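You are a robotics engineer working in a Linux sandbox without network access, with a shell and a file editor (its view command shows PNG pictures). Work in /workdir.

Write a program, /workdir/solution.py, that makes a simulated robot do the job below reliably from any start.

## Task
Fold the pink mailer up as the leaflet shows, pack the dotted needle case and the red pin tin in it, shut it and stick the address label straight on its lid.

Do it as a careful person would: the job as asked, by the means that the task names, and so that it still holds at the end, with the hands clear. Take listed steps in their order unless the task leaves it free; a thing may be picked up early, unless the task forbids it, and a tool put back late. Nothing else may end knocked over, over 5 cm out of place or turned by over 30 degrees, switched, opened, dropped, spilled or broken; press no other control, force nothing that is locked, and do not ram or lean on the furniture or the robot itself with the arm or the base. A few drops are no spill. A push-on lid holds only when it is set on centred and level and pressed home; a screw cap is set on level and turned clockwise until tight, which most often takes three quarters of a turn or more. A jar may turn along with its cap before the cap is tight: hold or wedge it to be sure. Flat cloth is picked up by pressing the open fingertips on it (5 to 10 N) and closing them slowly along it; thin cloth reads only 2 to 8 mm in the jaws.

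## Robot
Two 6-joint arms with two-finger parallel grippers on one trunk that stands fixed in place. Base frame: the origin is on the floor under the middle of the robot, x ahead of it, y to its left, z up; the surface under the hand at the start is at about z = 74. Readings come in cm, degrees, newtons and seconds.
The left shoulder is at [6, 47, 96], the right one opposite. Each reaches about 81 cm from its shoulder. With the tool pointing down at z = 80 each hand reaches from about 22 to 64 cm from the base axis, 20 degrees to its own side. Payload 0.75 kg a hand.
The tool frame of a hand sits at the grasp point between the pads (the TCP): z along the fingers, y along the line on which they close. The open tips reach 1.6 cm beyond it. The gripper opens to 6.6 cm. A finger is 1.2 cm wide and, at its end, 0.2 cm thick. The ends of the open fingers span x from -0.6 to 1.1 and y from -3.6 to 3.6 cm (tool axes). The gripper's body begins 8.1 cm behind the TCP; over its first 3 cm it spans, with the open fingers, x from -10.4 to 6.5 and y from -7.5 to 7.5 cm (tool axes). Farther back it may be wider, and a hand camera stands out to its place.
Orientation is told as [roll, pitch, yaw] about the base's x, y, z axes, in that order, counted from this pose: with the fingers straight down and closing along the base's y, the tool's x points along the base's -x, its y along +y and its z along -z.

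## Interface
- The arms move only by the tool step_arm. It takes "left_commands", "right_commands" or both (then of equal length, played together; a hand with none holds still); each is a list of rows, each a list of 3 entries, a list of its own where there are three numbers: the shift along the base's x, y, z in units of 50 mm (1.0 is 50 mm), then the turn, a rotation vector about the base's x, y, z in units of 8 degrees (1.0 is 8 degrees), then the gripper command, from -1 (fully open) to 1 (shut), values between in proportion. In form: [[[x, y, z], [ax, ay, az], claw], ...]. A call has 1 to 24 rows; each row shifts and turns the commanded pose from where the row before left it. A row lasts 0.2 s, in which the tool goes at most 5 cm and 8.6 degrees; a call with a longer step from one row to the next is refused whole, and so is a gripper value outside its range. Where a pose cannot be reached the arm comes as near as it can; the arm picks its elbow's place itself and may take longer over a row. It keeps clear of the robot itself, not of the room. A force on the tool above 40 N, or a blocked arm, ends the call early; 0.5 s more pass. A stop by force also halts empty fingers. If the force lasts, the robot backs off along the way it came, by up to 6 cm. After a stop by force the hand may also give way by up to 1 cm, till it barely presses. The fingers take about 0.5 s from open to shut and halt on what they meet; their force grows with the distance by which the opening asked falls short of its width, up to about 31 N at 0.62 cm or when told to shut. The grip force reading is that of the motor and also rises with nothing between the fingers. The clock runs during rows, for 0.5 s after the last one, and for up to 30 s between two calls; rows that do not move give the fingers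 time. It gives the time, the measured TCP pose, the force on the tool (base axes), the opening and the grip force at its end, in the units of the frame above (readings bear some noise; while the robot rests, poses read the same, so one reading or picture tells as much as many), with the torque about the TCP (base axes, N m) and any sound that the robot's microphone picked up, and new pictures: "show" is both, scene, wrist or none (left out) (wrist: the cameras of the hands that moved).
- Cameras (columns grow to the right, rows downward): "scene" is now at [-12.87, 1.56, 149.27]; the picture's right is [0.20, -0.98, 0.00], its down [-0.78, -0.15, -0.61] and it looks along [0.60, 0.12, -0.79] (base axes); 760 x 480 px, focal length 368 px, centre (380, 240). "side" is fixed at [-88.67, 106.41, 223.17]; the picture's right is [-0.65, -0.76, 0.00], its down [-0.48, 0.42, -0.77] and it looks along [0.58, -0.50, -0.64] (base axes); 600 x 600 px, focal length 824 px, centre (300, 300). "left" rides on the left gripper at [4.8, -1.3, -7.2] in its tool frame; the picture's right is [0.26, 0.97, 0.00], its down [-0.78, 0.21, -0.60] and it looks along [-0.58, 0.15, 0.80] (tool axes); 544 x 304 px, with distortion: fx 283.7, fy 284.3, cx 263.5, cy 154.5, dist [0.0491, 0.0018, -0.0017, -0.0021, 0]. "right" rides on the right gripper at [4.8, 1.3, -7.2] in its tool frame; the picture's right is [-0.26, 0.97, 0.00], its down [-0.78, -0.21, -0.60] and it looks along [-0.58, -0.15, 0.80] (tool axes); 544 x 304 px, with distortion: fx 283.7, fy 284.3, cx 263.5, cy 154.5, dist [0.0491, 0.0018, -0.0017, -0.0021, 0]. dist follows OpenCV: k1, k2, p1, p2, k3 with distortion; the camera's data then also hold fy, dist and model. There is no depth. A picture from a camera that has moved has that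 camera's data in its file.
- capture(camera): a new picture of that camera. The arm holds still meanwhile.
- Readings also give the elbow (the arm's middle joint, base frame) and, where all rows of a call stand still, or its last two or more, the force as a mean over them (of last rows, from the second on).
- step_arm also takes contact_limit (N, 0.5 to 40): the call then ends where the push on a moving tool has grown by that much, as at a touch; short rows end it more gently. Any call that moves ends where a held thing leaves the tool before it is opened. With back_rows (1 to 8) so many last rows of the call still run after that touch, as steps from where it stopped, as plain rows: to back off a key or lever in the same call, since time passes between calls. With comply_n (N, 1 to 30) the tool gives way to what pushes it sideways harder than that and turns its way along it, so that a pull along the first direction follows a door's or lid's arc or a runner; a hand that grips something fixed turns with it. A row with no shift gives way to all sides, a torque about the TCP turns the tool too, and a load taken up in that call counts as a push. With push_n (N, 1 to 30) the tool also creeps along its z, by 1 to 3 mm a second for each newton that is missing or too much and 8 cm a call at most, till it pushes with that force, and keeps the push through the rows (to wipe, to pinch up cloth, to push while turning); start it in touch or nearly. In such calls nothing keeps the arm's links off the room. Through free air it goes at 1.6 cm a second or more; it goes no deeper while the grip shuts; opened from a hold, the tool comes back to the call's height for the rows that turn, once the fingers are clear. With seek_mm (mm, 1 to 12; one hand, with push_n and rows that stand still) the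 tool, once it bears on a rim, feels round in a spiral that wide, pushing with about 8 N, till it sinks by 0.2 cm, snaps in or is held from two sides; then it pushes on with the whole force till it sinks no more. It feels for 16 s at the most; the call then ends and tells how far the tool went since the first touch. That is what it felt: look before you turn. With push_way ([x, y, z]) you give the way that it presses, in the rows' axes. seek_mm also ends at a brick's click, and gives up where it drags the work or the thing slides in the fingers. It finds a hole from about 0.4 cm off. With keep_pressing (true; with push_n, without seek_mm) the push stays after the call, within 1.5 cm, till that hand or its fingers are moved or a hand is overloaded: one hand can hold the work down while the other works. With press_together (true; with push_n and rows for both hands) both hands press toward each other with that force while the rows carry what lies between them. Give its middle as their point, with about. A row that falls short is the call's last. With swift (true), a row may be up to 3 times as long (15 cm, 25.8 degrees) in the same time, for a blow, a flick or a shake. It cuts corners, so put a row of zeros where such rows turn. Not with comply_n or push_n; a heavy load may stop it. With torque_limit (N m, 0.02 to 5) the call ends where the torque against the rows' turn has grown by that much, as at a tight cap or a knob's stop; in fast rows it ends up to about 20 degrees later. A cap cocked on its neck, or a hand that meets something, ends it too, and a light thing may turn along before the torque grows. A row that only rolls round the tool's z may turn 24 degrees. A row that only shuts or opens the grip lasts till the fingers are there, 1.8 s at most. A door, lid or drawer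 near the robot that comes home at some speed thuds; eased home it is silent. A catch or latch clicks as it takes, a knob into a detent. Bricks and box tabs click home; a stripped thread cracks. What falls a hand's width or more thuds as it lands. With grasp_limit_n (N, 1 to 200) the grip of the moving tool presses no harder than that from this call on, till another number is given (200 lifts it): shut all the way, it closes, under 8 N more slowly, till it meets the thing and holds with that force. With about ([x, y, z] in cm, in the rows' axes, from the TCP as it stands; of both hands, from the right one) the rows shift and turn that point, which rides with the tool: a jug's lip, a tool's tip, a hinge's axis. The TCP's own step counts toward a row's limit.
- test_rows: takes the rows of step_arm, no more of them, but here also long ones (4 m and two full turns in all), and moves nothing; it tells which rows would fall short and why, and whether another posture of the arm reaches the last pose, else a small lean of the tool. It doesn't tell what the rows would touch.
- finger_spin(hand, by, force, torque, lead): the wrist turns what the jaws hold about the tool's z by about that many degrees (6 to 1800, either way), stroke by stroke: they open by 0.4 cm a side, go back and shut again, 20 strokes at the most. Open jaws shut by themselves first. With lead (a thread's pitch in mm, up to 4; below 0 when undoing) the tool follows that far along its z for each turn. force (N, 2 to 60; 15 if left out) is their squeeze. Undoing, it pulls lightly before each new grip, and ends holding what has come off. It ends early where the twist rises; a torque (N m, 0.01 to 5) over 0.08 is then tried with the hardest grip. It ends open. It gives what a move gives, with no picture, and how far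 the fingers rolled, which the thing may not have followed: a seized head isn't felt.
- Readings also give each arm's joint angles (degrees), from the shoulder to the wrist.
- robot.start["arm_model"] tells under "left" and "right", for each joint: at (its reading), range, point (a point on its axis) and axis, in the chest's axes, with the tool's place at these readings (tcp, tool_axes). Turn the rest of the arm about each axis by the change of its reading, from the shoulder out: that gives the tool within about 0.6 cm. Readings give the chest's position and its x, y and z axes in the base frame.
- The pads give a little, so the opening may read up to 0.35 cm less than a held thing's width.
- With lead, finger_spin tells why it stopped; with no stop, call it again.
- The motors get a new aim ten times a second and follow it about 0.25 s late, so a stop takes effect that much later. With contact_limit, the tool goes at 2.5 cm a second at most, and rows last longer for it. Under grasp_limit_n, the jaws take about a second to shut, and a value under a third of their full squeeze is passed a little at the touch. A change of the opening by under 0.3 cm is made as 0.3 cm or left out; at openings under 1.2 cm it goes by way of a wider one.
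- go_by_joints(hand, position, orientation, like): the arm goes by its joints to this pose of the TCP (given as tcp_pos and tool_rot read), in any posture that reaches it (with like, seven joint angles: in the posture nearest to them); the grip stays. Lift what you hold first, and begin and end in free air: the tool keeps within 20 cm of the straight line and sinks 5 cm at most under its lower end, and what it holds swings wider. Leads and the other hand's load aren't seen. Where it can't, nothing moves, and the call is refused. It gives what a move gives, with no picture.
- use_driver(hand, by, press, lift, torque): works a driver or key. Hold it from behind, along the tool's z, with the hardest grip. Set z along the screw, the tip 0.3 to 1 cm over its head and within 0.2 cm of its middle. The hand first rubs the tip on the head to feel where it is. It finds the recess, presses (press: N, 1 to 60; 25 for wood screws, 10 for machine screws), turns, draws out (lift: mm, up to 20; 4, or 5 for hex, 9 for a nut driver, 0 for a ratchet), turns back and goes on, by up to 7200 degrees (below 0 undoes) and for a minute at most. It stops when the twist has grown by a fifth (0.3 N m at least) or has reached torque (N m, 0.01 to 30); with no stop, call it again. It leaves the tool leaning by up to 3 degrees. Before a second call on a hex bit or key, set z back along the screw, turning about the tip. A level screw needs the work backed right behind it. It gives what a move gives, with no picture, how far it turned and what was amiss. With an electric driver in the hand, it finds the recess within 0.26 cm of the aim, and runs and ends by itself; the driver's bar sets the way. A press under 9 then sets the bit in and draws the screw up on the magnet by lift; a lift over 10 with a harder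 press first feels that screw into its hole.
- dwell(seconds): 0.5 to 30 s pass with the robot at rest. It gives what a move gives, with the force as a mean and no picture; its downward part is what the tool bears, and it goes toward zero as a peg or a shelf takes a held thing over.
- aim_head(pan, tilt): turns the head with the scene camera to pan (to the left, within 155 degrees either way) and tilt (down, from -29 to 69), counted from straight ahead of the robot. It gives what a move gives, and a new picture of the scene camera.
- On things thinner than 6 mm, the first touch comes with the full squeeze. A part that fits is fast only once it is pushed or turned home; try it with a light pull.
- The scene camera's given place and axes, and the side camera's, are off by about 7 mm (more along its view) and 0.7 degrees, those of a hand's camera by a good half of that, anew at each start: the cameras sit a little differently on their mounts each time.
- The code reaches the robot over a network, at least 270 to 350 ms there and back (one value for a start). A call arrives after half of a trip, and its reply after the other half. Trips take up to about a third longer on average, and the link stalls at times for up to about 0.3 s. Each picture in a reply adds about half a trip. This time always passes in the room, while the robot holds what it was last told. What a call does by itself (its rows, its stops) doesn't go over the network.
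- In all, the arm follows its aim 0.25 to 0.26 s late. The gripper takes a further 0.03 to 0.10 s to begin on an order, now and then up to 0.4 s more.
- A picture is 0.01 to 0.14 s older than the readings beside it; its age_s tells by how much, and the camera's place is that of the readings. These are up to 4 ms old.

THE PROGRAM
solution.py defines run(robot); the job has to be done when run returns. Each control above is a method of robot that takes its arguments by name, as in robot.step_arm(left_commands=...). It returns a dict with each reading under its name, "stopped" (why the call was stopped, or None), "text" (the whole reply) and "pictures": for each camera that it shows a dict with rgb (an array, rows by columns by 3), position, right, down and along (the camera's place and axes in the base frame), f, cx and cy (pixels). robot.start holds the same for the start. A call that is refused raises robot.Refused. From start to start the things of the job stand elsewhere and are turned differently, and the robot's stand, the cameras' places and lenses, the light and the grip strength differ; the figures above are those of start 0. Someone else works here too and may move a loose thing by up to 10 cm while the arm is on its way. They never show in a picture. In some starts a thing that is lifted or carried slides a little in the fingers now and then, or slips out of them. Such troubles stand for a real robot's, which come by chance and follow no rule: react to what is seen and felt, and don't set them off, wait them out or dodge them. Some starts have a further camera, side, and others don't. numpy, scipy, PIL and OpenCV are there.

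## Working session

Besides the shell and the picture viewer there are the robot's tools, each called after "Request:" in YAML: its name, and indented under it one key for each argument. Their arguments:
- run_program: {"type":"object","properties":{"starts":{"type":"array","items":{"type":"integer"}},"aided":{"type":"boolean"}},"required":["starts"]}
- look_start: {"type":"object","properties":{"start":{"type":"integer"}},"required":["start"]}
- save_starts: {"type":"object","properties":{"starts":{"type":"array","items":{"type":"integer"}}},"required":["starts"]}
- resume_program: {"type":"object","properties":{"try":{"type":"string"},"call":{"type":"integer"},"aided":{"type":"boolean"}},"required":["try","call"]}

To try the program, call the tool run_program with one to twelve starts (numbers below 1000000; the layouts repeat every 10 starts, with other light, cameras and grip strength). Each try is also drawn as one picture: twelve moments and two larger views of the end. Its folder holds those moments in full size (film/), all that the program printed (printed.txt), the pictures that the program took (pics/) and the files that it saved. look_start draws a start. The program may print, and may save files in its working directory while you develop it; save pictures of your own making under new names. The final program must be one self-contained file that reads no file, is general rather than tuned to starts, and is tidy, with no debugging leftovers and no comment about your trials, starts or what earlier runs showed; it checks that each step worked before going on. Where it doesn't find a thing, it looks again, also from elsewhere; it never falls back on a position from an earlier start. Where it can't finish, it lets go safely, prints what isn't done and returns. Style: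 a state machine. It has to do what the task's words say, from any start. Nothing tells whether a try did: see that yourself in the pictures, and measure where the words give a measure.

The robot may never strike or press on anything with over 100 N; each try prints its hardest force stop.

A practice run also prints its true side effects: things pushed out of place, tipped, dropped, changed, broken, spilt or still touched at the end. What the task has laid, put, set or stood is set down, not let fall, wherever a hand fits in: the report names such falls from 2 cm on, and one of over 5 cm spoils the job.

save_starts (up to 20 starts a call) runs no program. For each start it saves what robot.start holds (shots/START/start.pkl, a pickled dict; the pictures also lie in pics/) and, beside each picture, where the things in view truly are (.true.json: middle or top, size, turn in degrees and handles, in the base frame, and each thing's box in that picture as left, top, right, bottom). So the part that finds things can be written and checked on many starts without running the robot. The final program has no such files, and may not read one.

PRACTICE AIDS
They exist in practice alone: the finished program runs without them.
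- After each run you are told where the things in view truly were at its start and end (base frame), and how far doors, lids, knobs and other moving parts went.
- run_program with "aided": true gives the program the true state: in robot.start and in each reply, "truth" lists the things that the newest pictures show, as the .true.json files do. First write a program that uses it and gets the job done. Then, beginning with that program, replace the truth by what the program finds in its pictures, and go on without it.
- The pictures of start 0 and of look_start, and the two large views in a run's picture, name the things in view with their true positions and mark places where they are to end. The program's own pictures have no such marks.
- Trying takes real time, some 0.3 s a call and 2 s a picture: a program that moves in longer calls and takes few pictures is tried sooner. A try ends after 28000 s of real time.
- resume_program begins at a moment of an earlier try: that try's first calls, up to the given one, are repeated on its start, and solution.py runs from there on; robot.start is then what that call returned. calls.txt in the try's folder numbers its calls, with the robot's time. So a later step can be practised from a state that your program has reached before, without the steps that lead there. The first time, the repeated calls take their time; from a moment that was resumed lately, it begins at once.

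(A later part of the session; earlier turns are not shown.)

```bash
cd /workdir; cat dev/base.py dev/fold.py
```

```text
# --------------------------------------------------------------------- job

class Failed(Exception):
    """A step did not work and cannot be mended."""


def leaning(up, x):
    """Tool axes for a hand that stands along `up` from its fingertips."""
    return aim(-np.asarray(up, float), x)


def gaze(arm, target, R, distance):
    """Where the fingertips go for the hand camera to have the target between them."""
    return target - distance * R @ vec(-0.45, 0.13 * arm.side, 0.88)


class Base(Body):
    def __init__(self, robot):
        super().__init__(robot)
        self.belief = Belief(self.arms)

    @property
    def box(self):
        return self.belief.box

    def report(self, *words):
        pass

    def view(self, name):
        """The newest picture of a camera, taken now if the last move gave none."""
        picture = self.reply.get("pictures", {}).get(name)
        if picture is None:
            picture = self.robot.capture(camera=name)["pictures"][name]
        view = View(name, picture, {arm.name: arm for arm in self.arms}.get(name))
        view.correct(self.belief.state)
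        return view

    def rest_pose(self, arm):
        return vec(33, 27 * arm.side, 97), leaning(Z, -X)

    def travel(self, poses, grip=None, **options):
        """Takes hands to {arm: (tip, R)} on straight lines and lets them settle."""
        paths = {arm: arm.swing_to(*pose) + [Way(rows=1)] for arm, pose in poses.items()}
        for ways in paths.values():
            ways[0].grip = grip
        return self.move(paths, step=4.5, swing=8, **options)

    def survey(self):
        self.travel({arm: self.rest_pose(arm) for arm in self.arms}, OPEN)
        self.note(self.robot.aim_head(pan=0, tilt=52))
        print("head", self.belief.search(self.view("scene")), self.belief.state[POSE])

    def calibrate(self):
        place = self.box.place
        for lean, x, out in ((vec(0, 0.5, 1), -X, 4), (vec(-0.1, 0.1, 1), Y, 13), (vec(0.1, 0.2, 1), X, 11),
                             (vec(0.35, 0.6, 1), Y, 6), (vec(-0.3, -0.1, 1), -X, 12)):
            poses = {}
            for arm in self.arms:
                mirror = vec(1, arm.side, 1)
                R = leaning(lean * mirror, x * mirror)
                tip = gaze(arm, place + (2, out * arm.side, 0), R, 14)
                poses[arm] = vec(tip[0], arm.side * max(arm.side * tip[1], 12 + arm.side * place[1]), max(tip[2], 86)), R
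            self.travel(poses, show="wrist")
            for arm in self.arms:
                share = self.belief.observe(self.view(arm.name), 60)
                self.report(arm.name, round(share, 2))

# ----------------------------------------------------------------- folding

def rest_angle(bend):
    """Where a crease comes to rest after it has been bent this far."""
    return 0.55 * max(bend - 8, 0)


def across(R, way):
    """The line on which the jaws close, pointing the same way as `way`."""
    return R[:, 1] * np.sign(R[:, 1] @ way)


class Folder(Base):
    def hand(self, s):
        """The arm on the side of the mailer where u has this sign."""
        return self.right if s > 0 else self.left

    def look_pose(self, s):
        box = self.box
        return box.at(17 * s, -2, 11), leaning(box.way(0.25 * s, -0.1, 1), s * box.u)

    def look(self, expected=(), shift=0.7, twist=3):
        """Draws both hands back and measures the mailer; `expected` is {crease: (angle, doubt)}."""
        for name, (angle, doubt) in dict(expected).items():
            self.belief.assume(CREASE[name], angle, doubt)
        self.belief.loosen(shift, twist)
        self.travel({self.hand(s): self.look_pose(s) for s in (-1, 1)}, OPEN, show="wrist", grasp_limit_n=200)
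        shares = [self.belief.observe(self.view(arm.name), 40 if shift > 1 else 0) for arm in self.arms]
        self.report("look", np.round(shares, 2))
        return max(shares) > 0.55

    def approach(self, poses, grips, back=7):
        """Takes hands to {arm: (tip, R)}, the last stretch along their fingers."""
        paths = {arm: arm.swing_to(tip - back * R[:, 2], R) for arm, (tip, R) in poses.items()}
        longest = max(map(len, paths.values()))
        for arm, (tip, R) in poses.items():
            paths[arm][0].grip = grips[arm]
            paths[arm] += [Way()] * (longest - len(paths[arm])) + [Way(tip - 1.5 * R[:, 2], rows=3), Way(tip, rows=3)]
        return self.move(paths, step=4.5, swing=8)

    def press(self, arm, force=17):
        """Holds the mailer down with the fingertips that stand on it."""
        return self.go(arm, Way(push=-force * Z, rows=2))

    def leave(self, *arms, back=8):
        """Draws hands back along their fingers."""
        return self.move({arm: [Way(push=np.zeros(3), rows=2), Way(arm.aimed[0] - back * arm.aimed[1][:, 2])]
                          for arm in arms})

    @staticmethod
    def pry_pose(edge, out, camera, aside=0.0):
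        """The pose with one open fingertip just beyond a flat edge."""
        R = leaning(Z + 0.13 * out + aside, camera)
        return edge + 0.7 * out + 0.4 * Z - across(R, out) * GAPE / 2, R

    def pry(self, arm, out, rise):
        """Presses a fingertip against a flat edge and carries it up by friction; True if it kept hold."""
        self.go(arm, Way(rows=5), Way(arm.aimed[0] - 1.3 * out, rows=11), Way(rows=2), free=False,
                push_n=3, push_way=[0, 0, -1])
        self.grip(arm, SHUT, 4)
        low = arm.tip[2]
        for _ in range(12):
            if arm.tip[2] - low > rise or arm.width < 0.8:
                break
            self.go(arm, Way(arm.aimed[0] + 0.7 * Z - 0.6 * out * (arm.width < 3.5), rows=7), free=False, leading=0)
            self.report("  pry", round(arm.tip[2] - low, 2), arm.width, arm.force)
        carried = arm.tip[2] - low > 0.7 * rise
        self.go(arm, Way(arm.tip + 0.8 * out, grip=jaws(4.5), rows=4), grasp_limit_n=200)
        return carried

    @staticmethod
    def ear_pinch(box, s):
        """The pose in which the fingers lie along a back ear, slanted towards the lid."""
        R = box.frames["back ear", s][0]
        return box.at(9.9 * s, 8.0, 0, ("back ear", s)), leaning(R @ vec(s * cos(36), sin(36), 0), R[:, 1])

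    def ear_poses(self, s):
        """How to pry up a back ear of the flat mailer: a score, the prying pose and the holder's."""
        box, arm, holder = self.box, self.hand(s), self.hand(-s)
        poses = [self.pry_pose(box.at(12.68 * s, 7.1, -SKIN), s * box.u, camera, aside * box.v)
                 for aside in (0, 0.12, -0.12, 0.24, -0.24) for camera in (-box.v, box.v)]
        pose = max(poses, key=lambda pose: min(ease(arm, *pose), 12) - 12 * abs(pose[1][:, 2] @ box.v)
                   - 0.01 * abs(arm.posture(*pose)[0][5] - 50))
        body, options = hull(*pose), []
        for u, v in ((5, 7), (7, 7), (7, 3), (5, 0)):
            for lean in (-s * box.u, holder.side * Y, unit(holder.side * Y - s * box.u)):
                for camera in (s * box.u, box.v, -box.v):
                    hold = box.at(-s * u, v, SKIN), leaning(Z + 0.47 * lean, camera)
                    options.append((min(gap(body, hull(*hold, 0)), 3) + 0.1 * min(ease(holder, *hold), 15)
                                    - 0.05 * abs(v - 7), hold))
        score, hold = max(options, key=lambda option: option[0])
        return score + 0.2 * min(ease(arm, *pose), 20), pose, hold

    def scoop_ear(self, s):
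        """Takes a raised back ear between the jaws, turning it nearly upright."""
        box, arm, ear = self.box, self.hand(s), ("back ear", s)
        out = s * box.u
        R, ways = turn(7 * np.cross(Z, out)) @ arm.aimed[1], []
        for angle, width in zip(np.linspace(box.angle[ear], 74, 6), (4, 4, 3.5, 2.5, 1.7, 1.2)):
            edge = box.bent({ear: angle}).at(12.68 * s, 7.1, -SKIN, ear)
            bite = min(0.7 * (edge[2] - box.place[2]), 2.2)
            ways.append(Way(edge + bite * R[:, 2] - across(R, out) * (width / 2 - 0.2), R, jaws(width), rows=2))
        first = ways[0].tip + 0.7 * out
        self.go(arm, Way(first + 2.5 * Z, R, jaws(4)), Way(first, rows=3), *ways)
        self.grip(arm, SHUT)
        self.belief.assume(CREASE[ear], 76, 6)
        return 0.1 < arm.width < 0.7

    def drag(self, arm, stops):
        """Slides the mailer, held by one hand, through these (place, yaw)."""
        box, (tip, R) = self.box, arm.aimed
        held, yaw, ways = box.local(tip), box.yaw, [Way(tip + 0.5 * Z, rows=2)]
        for place, yaw in stops:
            there = Mailer(place, yaw, list(box.angle.values()))
            ways.append(Way(there.at(*held) + 0.5 * Z, there.R @ box.R.T @ R))
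        done = self.go(arm, *ways, Way(ways[-1].tip - 0.5 * Z, rows=3), step=1.2, swing=4)
        self.belief.state[POSE] = *stops[-1][0], yaw
        return done

    def tilt_back(self, s, bend=48):
        """Tips the back wall up a little by the ear that is held, and lets go."""
        box, arm, (tip, R) = self.box, self.hand(s), self.hand(s).aimed
        point, axis = box.hinges["back"]
        ways = [Way(point + turn(axis * angle) @ (tip - point), turn(axis * angle) @ R, push=-4 * Z, rows=2)
                for angle in np.linspace(0, bend, 7)]
        self.go(arm, *ways[1:], Way(rows=3))
        self.report("  tilted", arm.tip - arm.aimed[0], arm.force)
        self.go(arm, *ways[-2:2:-1])
        self.grip(arm, jaws(4.5))

    def hold_pose(self, s, u=5.5, v=0.0, lean=0.5, forward=0.0):
        box = self.box
        return box.at(s * u, v, SKIN), leaning(box.way(s * lean, -forward, 1), -s * box.u)

    def bend_front(self, s, target):
        """Pushes the raised front wall over with shut fingers, far enough for it to stay upright."""
        box, arm = self.box, self.hand(s)
        R, ways = leaning(box.way(0.25 * s, 0, 1), -box.v), []
        for angle in np.linspace(box.angle["front"], target, 12):
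            bent = box.bent({"front": angle})
            edge = bent.at(5 * s, -5.15 - WALL, -SKIN, "front")
            face = bent.at(5 * s, -5.15 - WALL + 1.3, -SKIN, "front")
            touch = edge - 1.3 * sin(angle) * Z if angle < 85 else face
            ways.append(Way(touch - 0.65 * box.v, R, push=self.spring(bent, "front", box.angle["front"], 4.5), rows=2))
        self.approach({arm: (ways[0].tip - 0.7 * box.v, R)}, {arm: SHUT}, 4)
        done = self.go(arm, *ways, Way(rows=5))
        self.report("  bent", arm.tip - arm.aimed[0], arm.force)
        self.go(arm, *ways[-2:4:-1], Way(ways[5].tip - 1.5 * box.v), Way(ways[5].tip - 1.5 * box.v + 4 * Z))
        return done

    @staticmethod
    def spring(box, name, rest, radius):
        """The force with which a wall must be pushed, at this distance from its crease."""
        angle = box.angle[name]
        return 0.67 * (angle - max(rest, rest_angle(angle))) / radius * box.frames[name][0][:, 2]

    def bend_back(self, s, target):
        """Pinches a back ear and rolls the back wall over the base, which the board holds flat."""
        box, arm, ear = self.box, self.hand(s), ("back ear", s)
        start, ways = box.angle["back"], []
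        for angle in np.linspace(start, target, 14):
            bent = box.bent({"back": angle, ear: np.interp(angle, (20, 90, 160), (40, 0, -32))})
            ways.append(Way(*self.ear_pinch(bent, s), push=-np.interp(angle, (60, 150), (0, 9)) * Z, rows=2))
        self.approach({arm: (ways[0].tip, ways[0].R)}, {arm: jaws(3.2)}, 5)
        self.grip(arm, SHUT)
        self.report("  pinch", arm.width)
        for first in (1, 5, 9, 12):
            done = self.go(arm, *ways[first:{1: 5, 5: 9, 9: 12, 12: 14}[first]], show="scene")
            self.report("  roll", arm.tip - arm.aimed[0], rotvec(arm.pose()[1] @ arm.aimed[1].T), arm.force, arm.width)
            if not done:
                break
        self.go(arm, *ways[first + 1:6:-1])
        self.grip(arm, jaws(3.5))
        self.leave(arm, back=6)
```

```bash
cd /workdir; cat dev/dbg.py dev/e21.py dev/dry.py dev/off.py dev/mk.sh dev/o.sh dev/lg.py dev/mont.py; ls runs | tail -20; ls shots; ls shots/0; cat shots/0/pics/*scene*.true.json | head -150
```

```text
ARM_MODEL={'left': {'at': [42.39, 14.3, 0.0, 82.33, 0.0, 84.36, 42.16], 'range': [[-175.0, 175.0], [-104.0, 70.0], [0.0, 0.0], [2.0, 178.0], [-175.0, 175.0], [-105.0, 126.0], [-175.0, 175.0]], 'point': [[6.0, 47.0, -4.8], [6.0, 47.0, 0.0], [6.0, 47.0, 0.0], [15.73, 38.11, 27.6], [30.41, 24.72, 25.29], [37.74, 18.02, 24.14], [37.61, 18.15, 13.66]], 'axis': [[0.0, 0.0, -1.0], [0.6742, 0.7386, 0.0], [0.0, 0.0, 0.0], [0.6742, 0.7386, 0.0], [-0.7336, 0.6697, 0.1155], [0.6742, 0.7386, 0.0], [0.0128, -0.0117, 0.9999]], 'slides': [False, False, False, False, False, False, False], 'tcp': [37.49, 18.26, 4.16], 'tool_axes': [[-0.9999, 0.0032, 0.0121], [0.0033, 0.9999, 0.0116], [-0.012, 0.0117, -0.9999]]}, 'right': {'at': [51.75, 15.18, 0.0, 77.61, 0.17, 88.13, 51.47],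 'range': [[-175.0, 175.0], [-104.0, 70.0], [0.0, 0.0], [2.0, 178.0], [-175.0, 175.0], [-105.0, 126.0], [-175.0, 175.0]], 'point': [[6.0, -47.0, -4.81], [6.0, -47.0, 0.0], [6.0, -47.0, 0.0], [14.42, -36.32, 27.39], [26.79, -20.63, 26.42], [32.97, -12.79, 25.93], [32.84, -12.9, 15.46]], 'axis': [[0.0, 0.0, 1.0], [-0.7853, 0.6191, 0.0], [0.0, 0.0, 0.0], [-0.7853, 0.6191, 0.0], [0.6184, 0.7844, -0.0487], [-0.7852, 0.6192, 0.003], [-0.0123, -0.0108, -0.9999]], 'slides': [False, False, False, False, False, False, False], 'tcp': [32.73, -13.0, 5.96], 'tool_axes': [[-0.9999, -0.0038, 0.0116], [-0.004, 0.9999, -0.0107], [-0.0115, -0.0108, -0.9999]]}}
import time,pickle
np.set_printoptions(precision=2,suppress=True,linewidth=200)
LOG=[];T={}
KNOWN={'t','taken','chest position','chest axes','head pan, tilt'}|{h+'_'+k for h in HANDS for k in ['tcp_pos','tool_rot','force','wrist_torque','gripper_width','gripper_force','joint angles','elbow']}
class Spy:
    def __init__(s,r): s.r=r; s.start=dict(r.start); print('model' if 'arm_model' in s.start else 'nomodel',end=' '); s.start.setdefault('arm_model',ARM_MODEL); s.Refused=r.Refused; s.log('start',r.start,{})
    def log(s,n,r,k):
        T['now']=set()
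        for t in r.get('truth') or []: T[t['name']]=t; T['now'].add(t['name'])
        LOG.append({a:(v if a!='pictures' else {c:{a:b for a,b in p.items() if a!='rgb'} for c,p in v.items()}) for a,v in r.items()}); LOG[-1].update(real=time.time(),call=n,args=k)
        for l in r['text'].split('\n'):
            if l.split(':')[0] in KNOWN or any(w in l for w in('joints allow','mean force','still pressing','changed by as much','stops so far')): continue
            print('   !',len(LOG)-1,l[:200])
        return r
    def __getattr__(s,n): return lambda **k:s.log(n,getattr(s.r,n)(**k),k)
def tstate():
    if 'pink mailer' not in T: return ''
    m=T['pink mailer']; ab=lambda n:''.join(w[0] for w in n.split()[2:]).upper()
    return f"M{m['centre']}{m['yaw']:.0f}/{m['tilt']} "+' '.join(f"{ab(n)}={T[n]['now']:.0f}" for n in sorted(T['now']) if 'now' in T[n] and abs(T[n]['now'])>1.5)
def tframe():
    m=T['pink mailer']; c=vec(*m['centre']); c[2]=74.9; y=m['yaw']
    return c,vec(cos(y),sin(y),0),vec(-sin(y),cos(y),0)
def run(robot):
    import sys,traceback
    old=sys.stdout; sys.stdout=open('out.txt','w'); t0=time.time()
    try: main(Spy(robot))
    except Exception: traceback.print_exc(file=sys.stdout)
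    finally:
        print('real',round(time.time()-t0)); sys.stdout.close(); sys.stdout=old
        pickle.dump(LOG,open('log.pkl','wb'))
LABY={0:-29.2,1:-31.7,2:-26.8,3:-27,4:-32.4,5:-37.9,6:-32.8,7:-32.6,8:-37.1,9:-28}
class Job(Folder):
    def report(self,*w):
        print(*w, '|',tstate()) if T else print(*w)
        if w[0]=='look':
            b=self.box; print('     n',len(LOG)-1,'t',round(self.reply['t']),b.place,round(b.yaw,1),{n:round(a) for n,a in b.angle.items() if abs(a)>2})
            if 'DRY' not in globals(): save(self)
def save(j): pickle.dump((j.belief.state,j.belief.cover,[{k:v for k,v in vars(a).items()} for a in j.arms]),open(f'ck{len(LOG)-1}.pkl','wb'))
def dry_main(robot): main(robot,which(robot))
def main(robot,n=None):
    j=Job(robot); n=which(robot.r) if n is None else n
    j.survey(); j.calibrate(); j.report('cal',j.box.place,j.box.yaw)
    s=-1; arm,holder=j.hand(s),j.hand(-s); ear=('back ear',s)
    for k in range(3):
        _,pose,hold=j.ear_poses(s); print('{',_,pose[1][:,2]@j.box.v)
        j.approach({arm:pose,holder:hold},{arm:OPEN,holder:SHUT},4); j.press(holder)
        ok=j.pry(arm,s*j.box.u,3.7); j.report('pried',ok)
        if ok or 'DRY' in globals(): break
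        j.leave(arm,holder); j.look({ear:(8,8)})
    j.belief.assume(CREASE[ear],27,8); j.belief.loosen(.2,1)
    print('ear',j.belief.observe(j.view(arm.name)),j.box.angle[ear])
    j.report('scoop',j.scoop_ear(s),arm.width); j.leave(holder,back=12); j.travel({holder:j.rest_pose(holder)})
    b=j.box; goal=vec(35.5 if n%10 not in(5,9) else 37,LABY[n%10]+31.5,b.place[2]); mid=(b.place+goal)/2
    j.report('drag',j.drag(arm,[(b.place+(goal-b.place)*min(1.6*k,1),b.yaw+(-90-b.yaw)*k) for k in np.linspace(0,1,6)[1:]]),goal)
    j.tilt_back(s); j.leave(arm); j.look({ear:(37,6),'back':(20,8)},1.5,5)
    for k in range(3):
        b=j.box; pose=j.pry_pose(b.at(5,-5.15-WALL,-SKIN),-b.v,-b.u if 0 else b.u)
        j.approach({j.right:pose,j.left:j.hold_pose(-1,6.5,1.5)},{j.right:OPEN,j.left:SHUT},4); j.press(j.left)
        ok=j.pry(j.right,-b.v,4.2); j.report('pried',ok)
        if ok or 'DRY' in globals(): break
        j.leave(*j.arms); j.look({'front':(8,8)})
    j.belief.assume(CREASE['front'],25,8); j.belief.loosen(.2,1)
    j.leave(j.right,back=3)
    print('front',j.belief.observe(j.view('right')),j.box.angle['front'])
    j.bend_front(1,160); j.leave(j.left); j.look({'front':(83,10)})
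    j.bend_back(s,160); j.look({'back':(80,12),ear:(-5,12),('back ear',-s):(0,3),'lid':(0,5)},1.5,5)
    j.robot.capture(camera='scene')
# dry run: python3 dev/dry.py start  (uses solution.py; perfect robot, belief = expectation)
import sys,pickle,json,glob,numpy as np
from scipy.spatial import cKDTree
from scipy import ndimage
G={}; exec(open('/workdir/solution.py').read(),G); globals().update({k:v for k,v in G.items() if not k.startswith('__')})
np.set_printoptions(precision=1,suppress=True,linewidth=200)
def truth(s):
    T={}
    for k in (s%10,s%10+10):
        for f in glob.glob(f'/workdir/shots/{k}/pics/*.true.json'):
            for t in json.load(open(f))['things']: T[t['name']]=t
    return T
def dense(width,side):
    P=[];K=[]
    def box(k,xs,ys,ds):
        for x in xs:
            for y in ys:
                for d in ds: P.append((x,y,-d)); K.append(k)
    L=lambda a,b:np.linspace(a,b,int(abs(b-a)/.7)+2)
    for d in np.arange(0,9.6,.5):
        for s in (-1,1): box('tip' if d<3.1 else 'finger',L(-min(.6+.42*d,3.5),min(.6+.15*d,1.7)),s*(width/2+L(0,min(.2+.25*d,2.2))),[d])
    box('rail',L(-3,2.3),L(-7.5,7.5),[9.7,10.8,12])
    box('cube',L(3.7,6.2),L(-1.1,1.1)-1.3*side,[8.3,9.3,10.3])
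    for x,d in ((-10.6,12.3),(-9.6,11.9),(-8.7,11.5),(-7.7,12.4),(-6.7,13.4),(-10.2,13.4),(-9.7,14.5),(-7.8,15),(-6,15.5),(-4.7,14)): box('d405',[x],L(-2.3,2.3),[d])
    for a in range(0,360,30): box('wrist',[3.3*cos(a)],[3.3*sin(a)],L(13,24))
    return np.array(P),np.array(K)
DT=[ndimage.distance_transform_edt(np.pad(CHART!=k,300,constant_values=True))/20 for k in range(len(NAMES))]
def to_panels(box,P):
    out=[]
    for k,n in enumerate(NAMES):
        R,t=box.frames[n]; l=(P-t)@R
        r=np.clip(((l[:,1]+12)*20+300.5).astype(int),0,1359); c=np.clip(((l[:,0]+21)*20+300.5).astype(int),0,1439)
        out.append(np.hypot(DT[k][r,c],l[:,2])-SKIN)
    return np.array(out)
def to_box(P,lo,hi): return np.linalg.norm(np.maximum(np.maximum(lo-P,P-hi),0),axis=1)
class Dry:
    class Refused(Exception): pass
    def __init__(s,n):
        s.start=pickle.load(open(f'/workdir/shots/{n}/start.pkl','rb')); s.T=truth(n); s.t=0; s.calls=0
        s.arms={h:Arm(h,s.start) for h in HANDS}; s.cmd={h:a.tcp(a.q) for h,a in s.arms.items()}; s.w={h:6.6 for h in HANDS}
    def reply(s,dt):
        s.t+=dt+.9; s.calls+=1; r=dict(t=s.t,stopped=None,text='',pictures={})
        for h,a in s.arms.items():
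            p,R=a.tcp(a.q); M=R@DOWN.T; q=np.zeros(7); q[JOINTS]=a.q
            r.update({h+'_tcp_pos':p,h+'_tool_rot':np.degrees([np.arctan2(M[2,1],M[2,2]),-np.arcsin(M[2,0]),np.arctan2(M[1,0],M[0,0])]),h+'_joint angles':q,h+'_force':[0,0,0],h+'_gripper_width':s.w[h],h+'_gripper_force':0})
        return r
    def step_arm(s,**k):
        for h,a in s.arms.items():
            rows=k.get(h+'_commands',[]); assert len(rows)<=24
            for sh,tw,g in rows:
                assert np.linalg.norm(sh)<=1 and np.linalg.norm(tw)*8<=8.6 and abs(g)<=1,(sh,tw,g)
                p,R=s.cmd[h]; s.cmd[h]=p,R=p+5*np.array(sh),turn(8*np.array(tw))@R; a.q=a.inverse(p+R@TIP,R,a.q)[0]; s.w[h]=(1-g)/2*6.6
        return s.reply(.2*max(len(k.get(h+'_commands',[])) for h in HANDS))
    def dwell(s,seconds): return s.reply(seconds)
    def __getattr__(s,n): return lambda **k:s.reply(.5)
LAST=[None]; _bent=Mailer.bent; _way=Way.__init__; _move=Body.move
def bent(self,a): LAST[0]=_bent(self,a); return LAST[0]
def way(self,*a,**k): _way(self,*a,**k); self.shape,LAST[0]=LAST[0],None
Mailer.bent=bent; Way.__init__=way
LIM=float(sys.argv[2]) if len(sys.argv)>2 else .6
def move(self,paths,step=3.0,swing=6.0,**k):
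    worst={}; f=sys._getframe(1)
    while f.f_code.co_name in('go','travel','touch','approach','leave','hold'): f=f.f_back
    def low(key,v,info=''):
        if v<worst.get(key,(1e9,))[0]: worst[key]=(v,info)
    lab=self.robot.T['address label']['centre']; save={a:(a.goal,a.grip,a.push) for a in self.arms}; box=self.box
    for i in range(max(len(w) for w in paths.values())):
        leg={a:w[i:i+1] for a,w in paths.items()}; shapes=[w[0].shape for w in leg.values() if w and w[0].shape is not None]
        if shapes: box=shapes[0]
        rows=self.spread(leg,1.5,6); n=len(next(iter(rows.values())))
        for j in range(n):
            for a in rows:
                tip,R,a.grip,a.push=rows[a][j]; q0=a.goal; a.goal,miss=a.solve(tip,R,a.goal); h=a.name[0]
                low(h+' reach',LIM+.05-miss,f'@{i}'); low(h+' q5',abs(a.goal[4])/20,f'{a.goal} @{i}'); low(h+' limit',np.abs(a.goal[:,None]-a.limits).min()/5,f'{a.goal} @{i}')
            if shapes and j<n-1: continue
            P={}
            for a in self.arms:
                p,K=dense((1-a.grip)/2*6.6,a.side); tip,R=a.aimed; P[a]=p=tip+p@R.T; h=a.name[0]; m=K!='tip'
                if a not in rows and not shapes: continue
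                d=to_panels(box,p[m]); k0,k1=np.unravel_index(d.argmin(),d.shape); low(f'{h} {K[m][k1]}-{NAMES[k0]}',d.min(),f'@{i}')
                low(h+' table',(p[m,2]-box.place[2]+SKIN).min(),f'{K[m][p[m,2].argmin()]}@{i}'); low(h+' tips-table',(p[:,2]-box.place[2]+SKIN).min()+LIM+.05,f'@{i}')
                d=to_box(p[m],vec(lab[0]-1.5,lab[1]-6,0),vec(lab[0]+10.5,lab[1]+6,82.4)); low(h+' feeder',d.min()-.7,f'{K[m][d.argmin()]}@{i}')
                d=to_box(p,vec(-20,-60,70),vec(18,60,83.3)); low(h+' plate',d.min()-.7,f'{K[d.argmin()]}@{i}')
            low('hands',cKDTree(P[self.left]).query(P[self.right])[0].min()-1,f'@{i}')
    for a in self.arms: a.goal,a.grip,a.push=save[a]
    bad=[f'{k} {v:.1f} {i}' for k,(v,i) in worst.items() if v<LIM]
    if bad: print(f'    [{f.f_code.co_name}:{f.f_lineno}]','; '.join(bad))
    LAST[0]=None
    return _move(self,paths,step,swing,**k)
Body.move=move
class V0:
    arm=None
Base.view=lambda s,n:V0()
def observe(self,view,reach=0): return 1.0
Belief.observe=observe
def search(self,view):
    if not getattr(self,'seen',0): m=ROBOT.T['pink mailer']; self.state[POSE]=*m['centre'][:2],75.04,m['yaw']; self.seen=1
    return 1.0
Belief.search=search
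for n in sys.argv[1].split(','):
    print('== start',n); ROBOT=Dry(int(n)); G['DRY']=ROBOT; G['dry_main'](ROBOT); print('sim time',round(ROBOT.t),'calls',ROBOT.calls)
# offline helpers
import sys,pickle,json,glob,time; sys.path.insert(0,'/workdir/dev')
for _f in 'geo arm model sight'.split(): exec(open(f'/workdir/dev/{_f}.py').read())
from PIL import Image
np.set_printoptions(precision=2,suppress=True,linewidth=200)
def load(path):
    p=json.load(open(path+'.json')); p['rgb']=np.array(Image.open(path+'.png').convert('RGB')); return p
def overlay(view,box,g=0.7):
    im=(255*(view.rgb/255)**g).astype(np.uint8).copy(); _,_,px,n=view.outline(box); ok=view.steps(px,n,(-2,-1,0,1,2)).max(1)>.15 if len(px) else []
    for p,o in zip(px,ok): cv2.circle(im,tuple(np.int32(p*8)),8,(0,255,0) if o else (0,0,255),-1,cv2.LINE_AA,3)
    if view.arm:
        for y in (-3.3,3.3):
            for x in (-.5,.5): cv2.circle(im,tuple(np.int32(view.project(view.tip+view.tool@vec(x,y,0))*8)),16,(255,255,0),-1,cv2.LINE_AA,3)
        im=im[::-1,::-1].copy()
    else:
        c=np.int32(view.project(box.place)); x0=int(np.clip(c[0]-136,0,760-272)); y0=int(np.clip(c[1]-90,0,480-152)); im=cv2.resize(im[y0:y0+152,x0:x0+272],(544,304))
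    return im
def sheet(ims,cols=2,f='/workdir/tmp/a.png'):
    ims=list(ims)+[0*ims[0]]*(-len(ims)%cols); Image.fromarray(np.vstack([np.hstack(ims[i:i+cols]) for i in range(0,len(ims),cols)])).save(f)
def truth(s):
    T={}
    for f in glob.glob(f'/workdir/shots/{s}/pics/*.true.json'):
        for t in json.load(open(f))['things']: T[t['name']]=t
    return T
#!/bin/bash
cd /workdir; python3 dev/build.py geo.py arm.py room.py model.py sight.py base.py fold.py dbg.py "$@"
#!/bin/bash
# newest run's outputs
n=$(ls runs | tail -1 | cut -d_ -f1); for d in runs/${1:-$n}_*; do echo "== $d"; cut -c1-${W:-200} $d/out.txt; done; date
import pickle,sys,numpy as np
np.set_printoptions(precision=2,suppress=True,linewidth=220)
L=pickle.load(open(f'/workdir/runs/{sys.argv[1]}/log.pkl','rb'))
a,b=map(int,sys.argv[2].split(':')); hs=[h for h in('left','right') if len(sys.argv)<4 or h[0] in sys.argv[3]]
for i,r in list(enumerate(L))[a:b]:
    if 't' not in r or 'left_tcp_pos' not in r: print(i,r['call']); continue
    print(i,round(r['t'],1),*[f"{h[0]}{np.array(r[h+'_tcp_pos'])}F{np.array(r[h+'_force']).round().astype(int)}w{r[h+'_gripper_width']}/{r[h+'_gripper_force']}" for h in hs],r['stopped'] or '')
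import sys,glob,os
from PIL import Image, ImageDraw
# usage: mont.py cols gamma [crop=l,t,r,b] [scale=s] files...
cols=int(sys.argv[1]); g=float(sys.argv[2]); crop=None; sc=1; fs=[]
for a in sys.argv[3:]:
    if a.startswith('crop='): crop=tuple(map(int,a[5:].split(',')))
    elif a.startswith('scale='): sc=float(a[6:])
    else: fs.append((a,crop,sc))
ims=[]
for f,crop,sc in fs:
    im=Image.open(f).convert('RGB')
    if crop: im=im.crop(crop)
    if 'left' in f or 'right' in f: im=im.rotate(180)
    im=im.resize((int(im.width*sc),int(im.height*sc)),Image.LANCZOS).point(lambda v:int(255*(v/255)**g))
    ImageDraw.Draw(im).text((2,2),f.replace('runs/','').replace('pics/','').replace('.png',''),fill='yellow'); ims.append(im)
w=max(i.width for i in ims);h=max(i.height for i in ims)
W=Image.new('RGB',(w*cols,h*((len(ims)+cols-1)//cols)))
for i,im in enumerate(ims): W.paste(im,(w*(i%cols),h*(i//cols)))
W.save('tmp/a.png'); print(W.size)
022_start9
023_start19
023_start29
023_start9
024_start5
024_start7
024_start9
025_start5
025_start7
025_start9
026_start5
026_start7
026_start9
027_start5
027_start7
027_start9
028_start0
028_start3
028_start5
028_start7
0
1
10
11
12
13
14
15
16
17
18
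19
2
27
29
3
37
39
4
47
49
5
57
59
6
67
69
7
77
79
8
9
pics
start.pkl
{"time_s": 0.0, "things": [{"name": "pink mailer", "centre": [40.1, -9.2, 75.0], "size": [16.6, 10.3, 0.3], "yaw": 5.0, "tilt": 0, "foot_top_z": [74.9, 75.2], "box": [441, 243, 489, 305]}, {"name": "dotted needle case", "centre": [56.9, 28.1, 75.7], "size": [8.0, 5.2, 1.6], "yaw": 62.0, "tilt": 0, "foot_top_z": [74.9, 76.5], "box": [314, 188, 347, 213]}, {"name": "pink mailer inside", "top": [40.1, -8.8, 75.2], "size": [12.2, 7.6], "yaw": 5.0}, {"name": "red pin tin", "centre": [32.0, 26.2, 75.7], "size": [5.0, 5.0, 1.6], "yaw": -23.0, "tilt": 0, "foot_top_z": [74.9, 76.5], "box": [299, 265, 321, 287]}, {"name": "address label", "centre": [40.8, -29.2, 82.4], "size": [6.0, 7.5, 0.0], "yaw": -91.0, "tilt": 0, "foot_top_z": [82.4, 82.5], "box": [547, 249, 579, 282]}, {"name": "pink mailer left front ear", "centre": [30.7, -17.8, 75.0], "handles": [[28.9, -17.6, 75.0]], "moves": "turns", "axis": [-0.09, 1.0, 0.0], "pivot": [32.9, -17.9, 75.0], "now": -0.0, "shut_open": [90.0, 0.0], "box": [490, 304, 514, 325]}, {"name": "pink mailer left outer wall", "centre": [29.1, -10.2, 75.0], "moves": "turns", "axis": [-0.09, 1.0, 0.0], "pivot": [31.8, -9.9, 75.0], "now": -0.0, "shut_open": [90.0, 0.0], "box": [442, 301, 492, 329]}, {"name": "pink mailer left wall top", "centre": [26.0, -10.5, 75.0], "moves": "turns", "axis": [-0.09, 1.0, 0.0], "pivot": [26.4, -10.5, 75.0], "now": -0.0, "shut_open": [90.0, 0.0], "box": [444, 324, 490, 330]}, {"name": "pink mailer front wall", "centre": [40.9, -17.0, 75.0], "moves": "turns", "axis": [-1.0, -0.09, 0.0], "pivot": [40.6, -14.3, 75.0], "now": 0.0, "shut_open": [90.0, 0.0], "box": [483, 247, 514, 306]}, {"name": "pink mailer left inner wall", "centre": [23.0, -10.8, 75.0],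 "handles": [[21.1, -11.0, 75.0]], "moves": "turns", "axis": [-0.09, 1.0, 0.0], "pivot": [25.7, -10.5, 75.0], "now": -0.0, "shut_open": [90.0, 0.0], "box": [444, 327, 491, 352]}, {"name": "pink mailer left back ear", "centre": [29.2, -2.4, 75.0], "handles": [[27.6, -2.9, 75.0]], "moves": "turns", "axis": [-0.09, 1.0, 0.0], "pivot": [31.4, -2.0, 75.0], "now": 0.0, "shut_open": [90.0, 0.0], "box": [419, 298, 441, 319]}, {"name": "pink mailer back wall", "centre": [39.4, -1.3, 75.0], "moves": "turns", "axis": [1.0, 0.09, 0.0], "pivot": [39.7, -4.0, 75.0], "now": -0.0, "shut_open": [90.0, 0.0], "box": [418, 242, 443, 300]}, {"name": "label feeder", "centre": [45.3, -29.3, 78.6], "size": [12.0, 11.8, 7.5], "yaw": -91.0, "tilt": 0, "foot_top_z": [74.9, 82.4], "box": [523, 226, 591, 289]}, {"name": "pink mailer tuck flap", "centre": [38.0, 13.7, 75.0], "handles": [[37.8, 15.3, 75.0]], "moves": "turns", "axis": [1.0, 0.09, 0.0], "pivot": [38.2, 11.3, 75.0], "now": -0.0, "shut_open": [90.0, 0.0], "box": [355, 242, 380, 290]}, {"name": "black project board", "centre": [41.0, -0.2, 74.4], "size": [72.0, 37.0, 0.9], "yaw": -91.0, "tilt": 0, "foot_top_z": [74.0, 74.9], "box": [257, 190, 593, 370]}, {"name": "pink mailer right front ear", "centre": [51.0, -15.9, 75.0], "handles": [[52.7, -15.4, 75.0]], "moves": "turns", "axis": [0.09, -1.0, 0.0], "pivot": [48.8, -16.4, 75.0], "now": -0.0, "shut_open": [90.0, 0.0], "box": [483, 232, 504, 248]}]}
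```

View /workdir/start0/pics/000_scene.png

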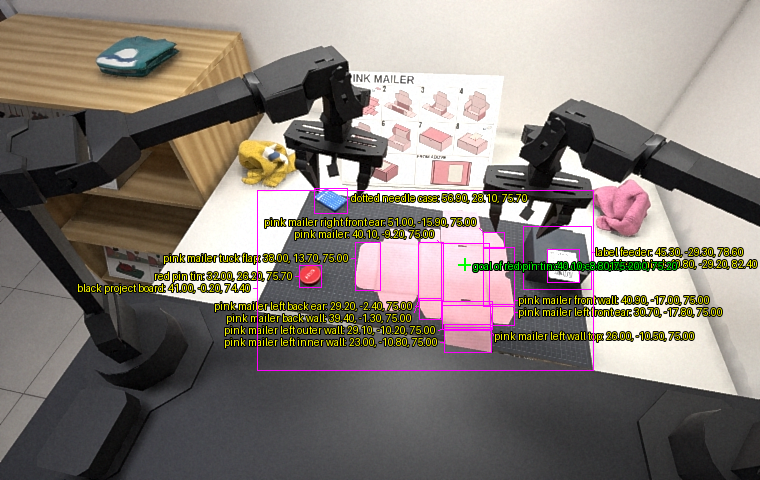

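```bash
cd /workdir; for f in 3 4 5 6 7; do echo "--- e$f"; cut -c1-220 dev/e$f.py; done; cat dev/build.py; head -30 runs/028_start3/calls.txt | cut -c1-150; ls runs/028_start3
```

```text
--- e3
def main(a):
    pickle.dump(a.r.start['arm_model'],open('arm.pkl','wb'))
    t=np.radians(25); u=V(0,-1,0); v=V(1,0,0)
    Rl=aim(u*np.sin(t)-Z*np.cos(t),-v)
    Rr=aim(-u*np.sin(t)-Z*np.cos(t),-u)
    a.path(left=[(V(35,12,85),Rl,1)],right=[(V(33,-10,85),Rr,1)],step=3)
    def both(d,msg,**k):
        a.path(left=[(a.ctip('left')+d,None)],right=[(a.ctip('right')+d,None)],**k); a.say('left',msg); a.say('right',msg)
    both(0*Z,'0')
    for d,n in [(-Z,'dn'),(Z,'up'),(v,'fw'),(-v,'bk'),(u,'rt'),(-u,'lf')]:
        for k in range(4): both(d*0.3,n)
        both(d*2,n+' slow',step=0.25)
        both(0*d,n+' rest',wait=8)
--- e4
def main(a):
    a.path(left=[(V(32,30,98),R0,-1)],right=[(V(32,-30,98),R0,-1)],step=3)
    a.take(a.r.aim_head(pan=0,tilt=55))
    for h,s in (('left',1),('right',-1)):
        for p,r in [((30,s*14,88),[0,30,0]),((30,s*4,88),[0,30,0]),((26,s*6,84),[0,30,0]),((40,s*10,88),[-s*20,10,0]),((44,s*6,86),[-s*25,0,0]),((34,s*6,86),[-s*25,0,-s*90]),((34,s*6,86),[-s*25,0,0]),((34,s*6,86),[0,0,s*
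            R=rot([1,0,0],r[0])@rot([0,1,0],r[1])@rot(Z,r[2])@R0
            a.go(h,V(*p),R,show='both',step=3); a.say(h,str(r))
        a.go(h,V(32,s*30,98),R0,step=3); a.say(h)
--- e5
def main(a):
    var=which(a.r)//10; print('variant',var)
    c,u,v=a.frame()
    Rl=rot(v,-35)@aim(-Z,-v) if (rot(v,-35)@-Z)@u>0 else rot(v,35)@aim(-Z,-v)
    tilt=35 if var==3 else 10
    z=unit(-Z+v*np.tan(np.radians(tilt))-u*np.tan(np.radians(10)))
    Rr=aim(z,-u); y=Rr[:,1]*np.sign(Rr[:,1]@v)
    off=3.3*y
    hold=c-5*u+1*v
    e=c+4*u-(10.6+1.0)*v
    a.path(left=[(hold+8*Z,Rl,1),(hold+1.5*Z,Rl)],right=[(e+off+8*Z,Rr,-1),(e+off+1.5*Z,Rr)],step=3)
    a.touch('left',-3*Z); a.by('left',-1.3*Z,wait=1); a.say('left')
    a.touch('right',-3*Z); a.say('right'); print('A',a.tip('right')-off)
    def st(m=''): a.say('right',m); a.state()
    if var in (0,1):
        a.by('right',-0.7*Z,wait=1); st('pre')
        a.go('right',None,None,g=1,wait=3,grasp_limit_n=[6,12][var],show='wrist'); st('shut')
        for k in range(7):
            a.by('right',0.6*Z+0.05*k*v,step=0.2); st(k)
            if k in(2,6): a.cap('right')
    else:
        a.by('right',-0.4*Z,wait=1); st('pre')
        tang=unit(np.cross(a.tip('right')-V(6,-47,0),Z)); tang=tang/(tang@v)
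        for k in range(4):
            a.by('right',0.5*tang,step=0.25); st(k)
        a.cap('right')
        for k in range(7):
            a.by('right',0.6*Z+0.05*k*v,step=0.2); st(k)
            if k in(2,6): a.cap('right')
    a.cap()
--- e6
def main(a):
    var=which(a.r)//10; print('variant',var)
    c,u,v=a.frame()
    Rl=aim(unit(-Z+u*np.tan(np.radians(35))),-v)
    hold=c-2*u
    a.path(left=[(hold+8*Z,Rl,1),(hold+2*Z,Rl)],right=[(V(32,-25,95),R0,-1)]*2,step=3)
    a.touch('left',-4*Z); a.by('left',-1.0*Z,wait=1); a.say('left')
    a.by('left',V(3,4,0),step=0.5); a.say('left'); a.state()
    a.by('left',-0.4*Z); a.say('left'); a.state()
    c,u,v=a.frame()
    if var<2: n=v; e=c+5*u-11.7*v; z=unit(-Z+v*np.tan(np.radians(12))-u*np.tan(np.radians(10))); Rr=aim(z,-u)
    else:
        n=-u; e=c+20.8*u-2.5*v; Rr=aim(unit(-Z+n*np.tan(np.radians(12 if var==2 else 40))),-v)
    y=Rr[:,1]*np.sign(Rr[:,1]@n); off=3.3*y if var<3 else 0*y
    a.path(right=[(e+off+12*Z,Rr,-1 if var<3 else 1),(e+off+1.5*Z,Rr)],step=3)
    a.touch('right',-4*Z); a.say('right'); print('A',a.tip('right')-off)
    def st(m=''): a.say('right',m); a.state()
    if var in (0,2):
        a.by('right',-0.5*Z,wait=1); st('pre')
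        a.go('right',None,None,g=1,wait=3,grasp_limit_n=6,show='wrist'); st('shut')
    else:
        a.by('right',-0.4*Z,wait=1); st('pre')
        for k in range(3):
            a.by('right',0.8*n,step=0.25); st(k)
        a.cap('right')
    for k in range(7):
        a.by('right',0.7*Z+0.05*k*n,step=0.2); st(k)
        if k in(2,6): a.cap('right')
    a.cap()
--- e7
def main(a):
    var=which(a.r)//10; print('variant',var)
    c,u,v=a.frame()
    def st(m='',h='right'): a.say(h,m); a.state()
    if var==5:
        Rl=aim(-Z,-v); hold=c-2*u
        a.path(left=[(hold+8*Z,Rl,-1),(hold+2*Z,Rl)],right=[(V(32,-25,95),R0,-1)]*2,step=3)
        a.touch('left',-4*Z); st('touch','left')
        for k in range(3): a.by('left',-0.25*Z,wait=1); st('dn','left')
        for k in range(2): a.by('left',V(-1,2,0),step=0.4); st('drag','left')
        a.go('left',None,rot(Z,20)@Rl,turn=2); st('turn','left')
        for k in range(2): a.by('left',V(1,-2,0),step=0.15,push_n=8); st('drag',"left")
        return
    n=-u; e=c+20.8*u-2.5*v
    tilt={2:40,3:20}.get(var,15)
    Rr=aim(unit(-Z+n*np.tan(np.radians(tilt))),-v); g=1 if var==3 else -1
    y=Rr[:,1]*np.sign(Rr[:,1]@n); off=3.3*y*(g<0)
    Rl=aim(-Z,-v); hold=c-2*u+(0 if var!=4 else 10*Z)
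    a.path(left=[(hold+8*Z,Rl,1),(hold+2*Z,Rl)],right=[(e+off+12*Z,Rr,g),(e+off+2*Z,Rr)],step=3)
    if var!=4:
        a.touch('left',-4*Z); a.by('left',-0.6*Z,wait=1); a.say('left')
    a.touch('right',-4*Z); st('touch'); print('A',a.tip('right')-off)
    for k in range(3):
        a.by('right',0.8*n,step=0.08,push_n=2,push_way=[0,0,-1]); st('slide')
    for k in range(5):
        if var in (0,2,3): a.by('right',0.9*Z,step=0.15,push_n=2,push_way=n.tolist())
        else: a.by('right',0.9*Z+0.4*n,step=0.15)
        st('rise')
    a.cap('right'); a.cap()
import sys,glob,pickle,os,json
tab=json.load(open('dev/starts.json')) if os.path.exists('dev/starts.json') else {}
for f in glob.glob('shots/*/start.pkl'):
    s=f.split('/')[1]
    if s not in tab:
        d=pickle.load(open(f,'rb')); tab[s]=[d['pictures']['scene']['f'],d['head pan, tilt'][0]]
json.dump(tab,open('dev/starts.json','w'))
src=''.join(open('dev/'+f).read()+'\n' for f in sys.argv[1:])
src+='STARTS='+repr({int(k):v for k,v in tab.items()})+'''
def which(robot):
    try: k=(robot.start['pictures']['scene']['f'],robot.start['head pan, tilt'][0])
    except Exception: return -1
    return min(STARTS,key=lambda s:abs(STARTS[s][0]-k[0])+abs(STARTS[s][1]-k[1]))
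'''
open('solution.py','w').write(src); compile(src,'s','exec')
1 2.2 s step_arm
2 3.8 s aim_head
3 6.7 s step_arm
4 11.0 s step_arm
5 15.0 s step_arm
6 19.6 s step_arm
7 24.9 s step_arm
8 30.5 s step_arm
9 31.7 s step_arm
10 36.1 s step_arm
11 41.9 s step_arm
12 44.1 s step_arm
13 46.4 s step_arm
14 48.6 s step_arm
15 51.3 s step_arm
16 53.5 s step_arm
17 55.8 s step_arm
18 58.0 s step_arm
19 59.6 s step_arm
20 59.9 s capture
21 64.4 s step_arm
22 65.6 s step_arm
23 67.6 s step_arm
24 70.4 s step_arm
25 74.7 s step_arm
26 78.5 s step_arm
27 80.7 s step_arm
28 81.9 s step_arm
29 83.7 s step_arm
30 87.9 s step_arm
calls.txt
ck30.pkl
ck45.pkl
ck60.pkl
ck75.pkl
ck83.pkl
ck95.pkl
film
film.png
log.pkl
out.txt
pics
printed.txt
solution.py
```

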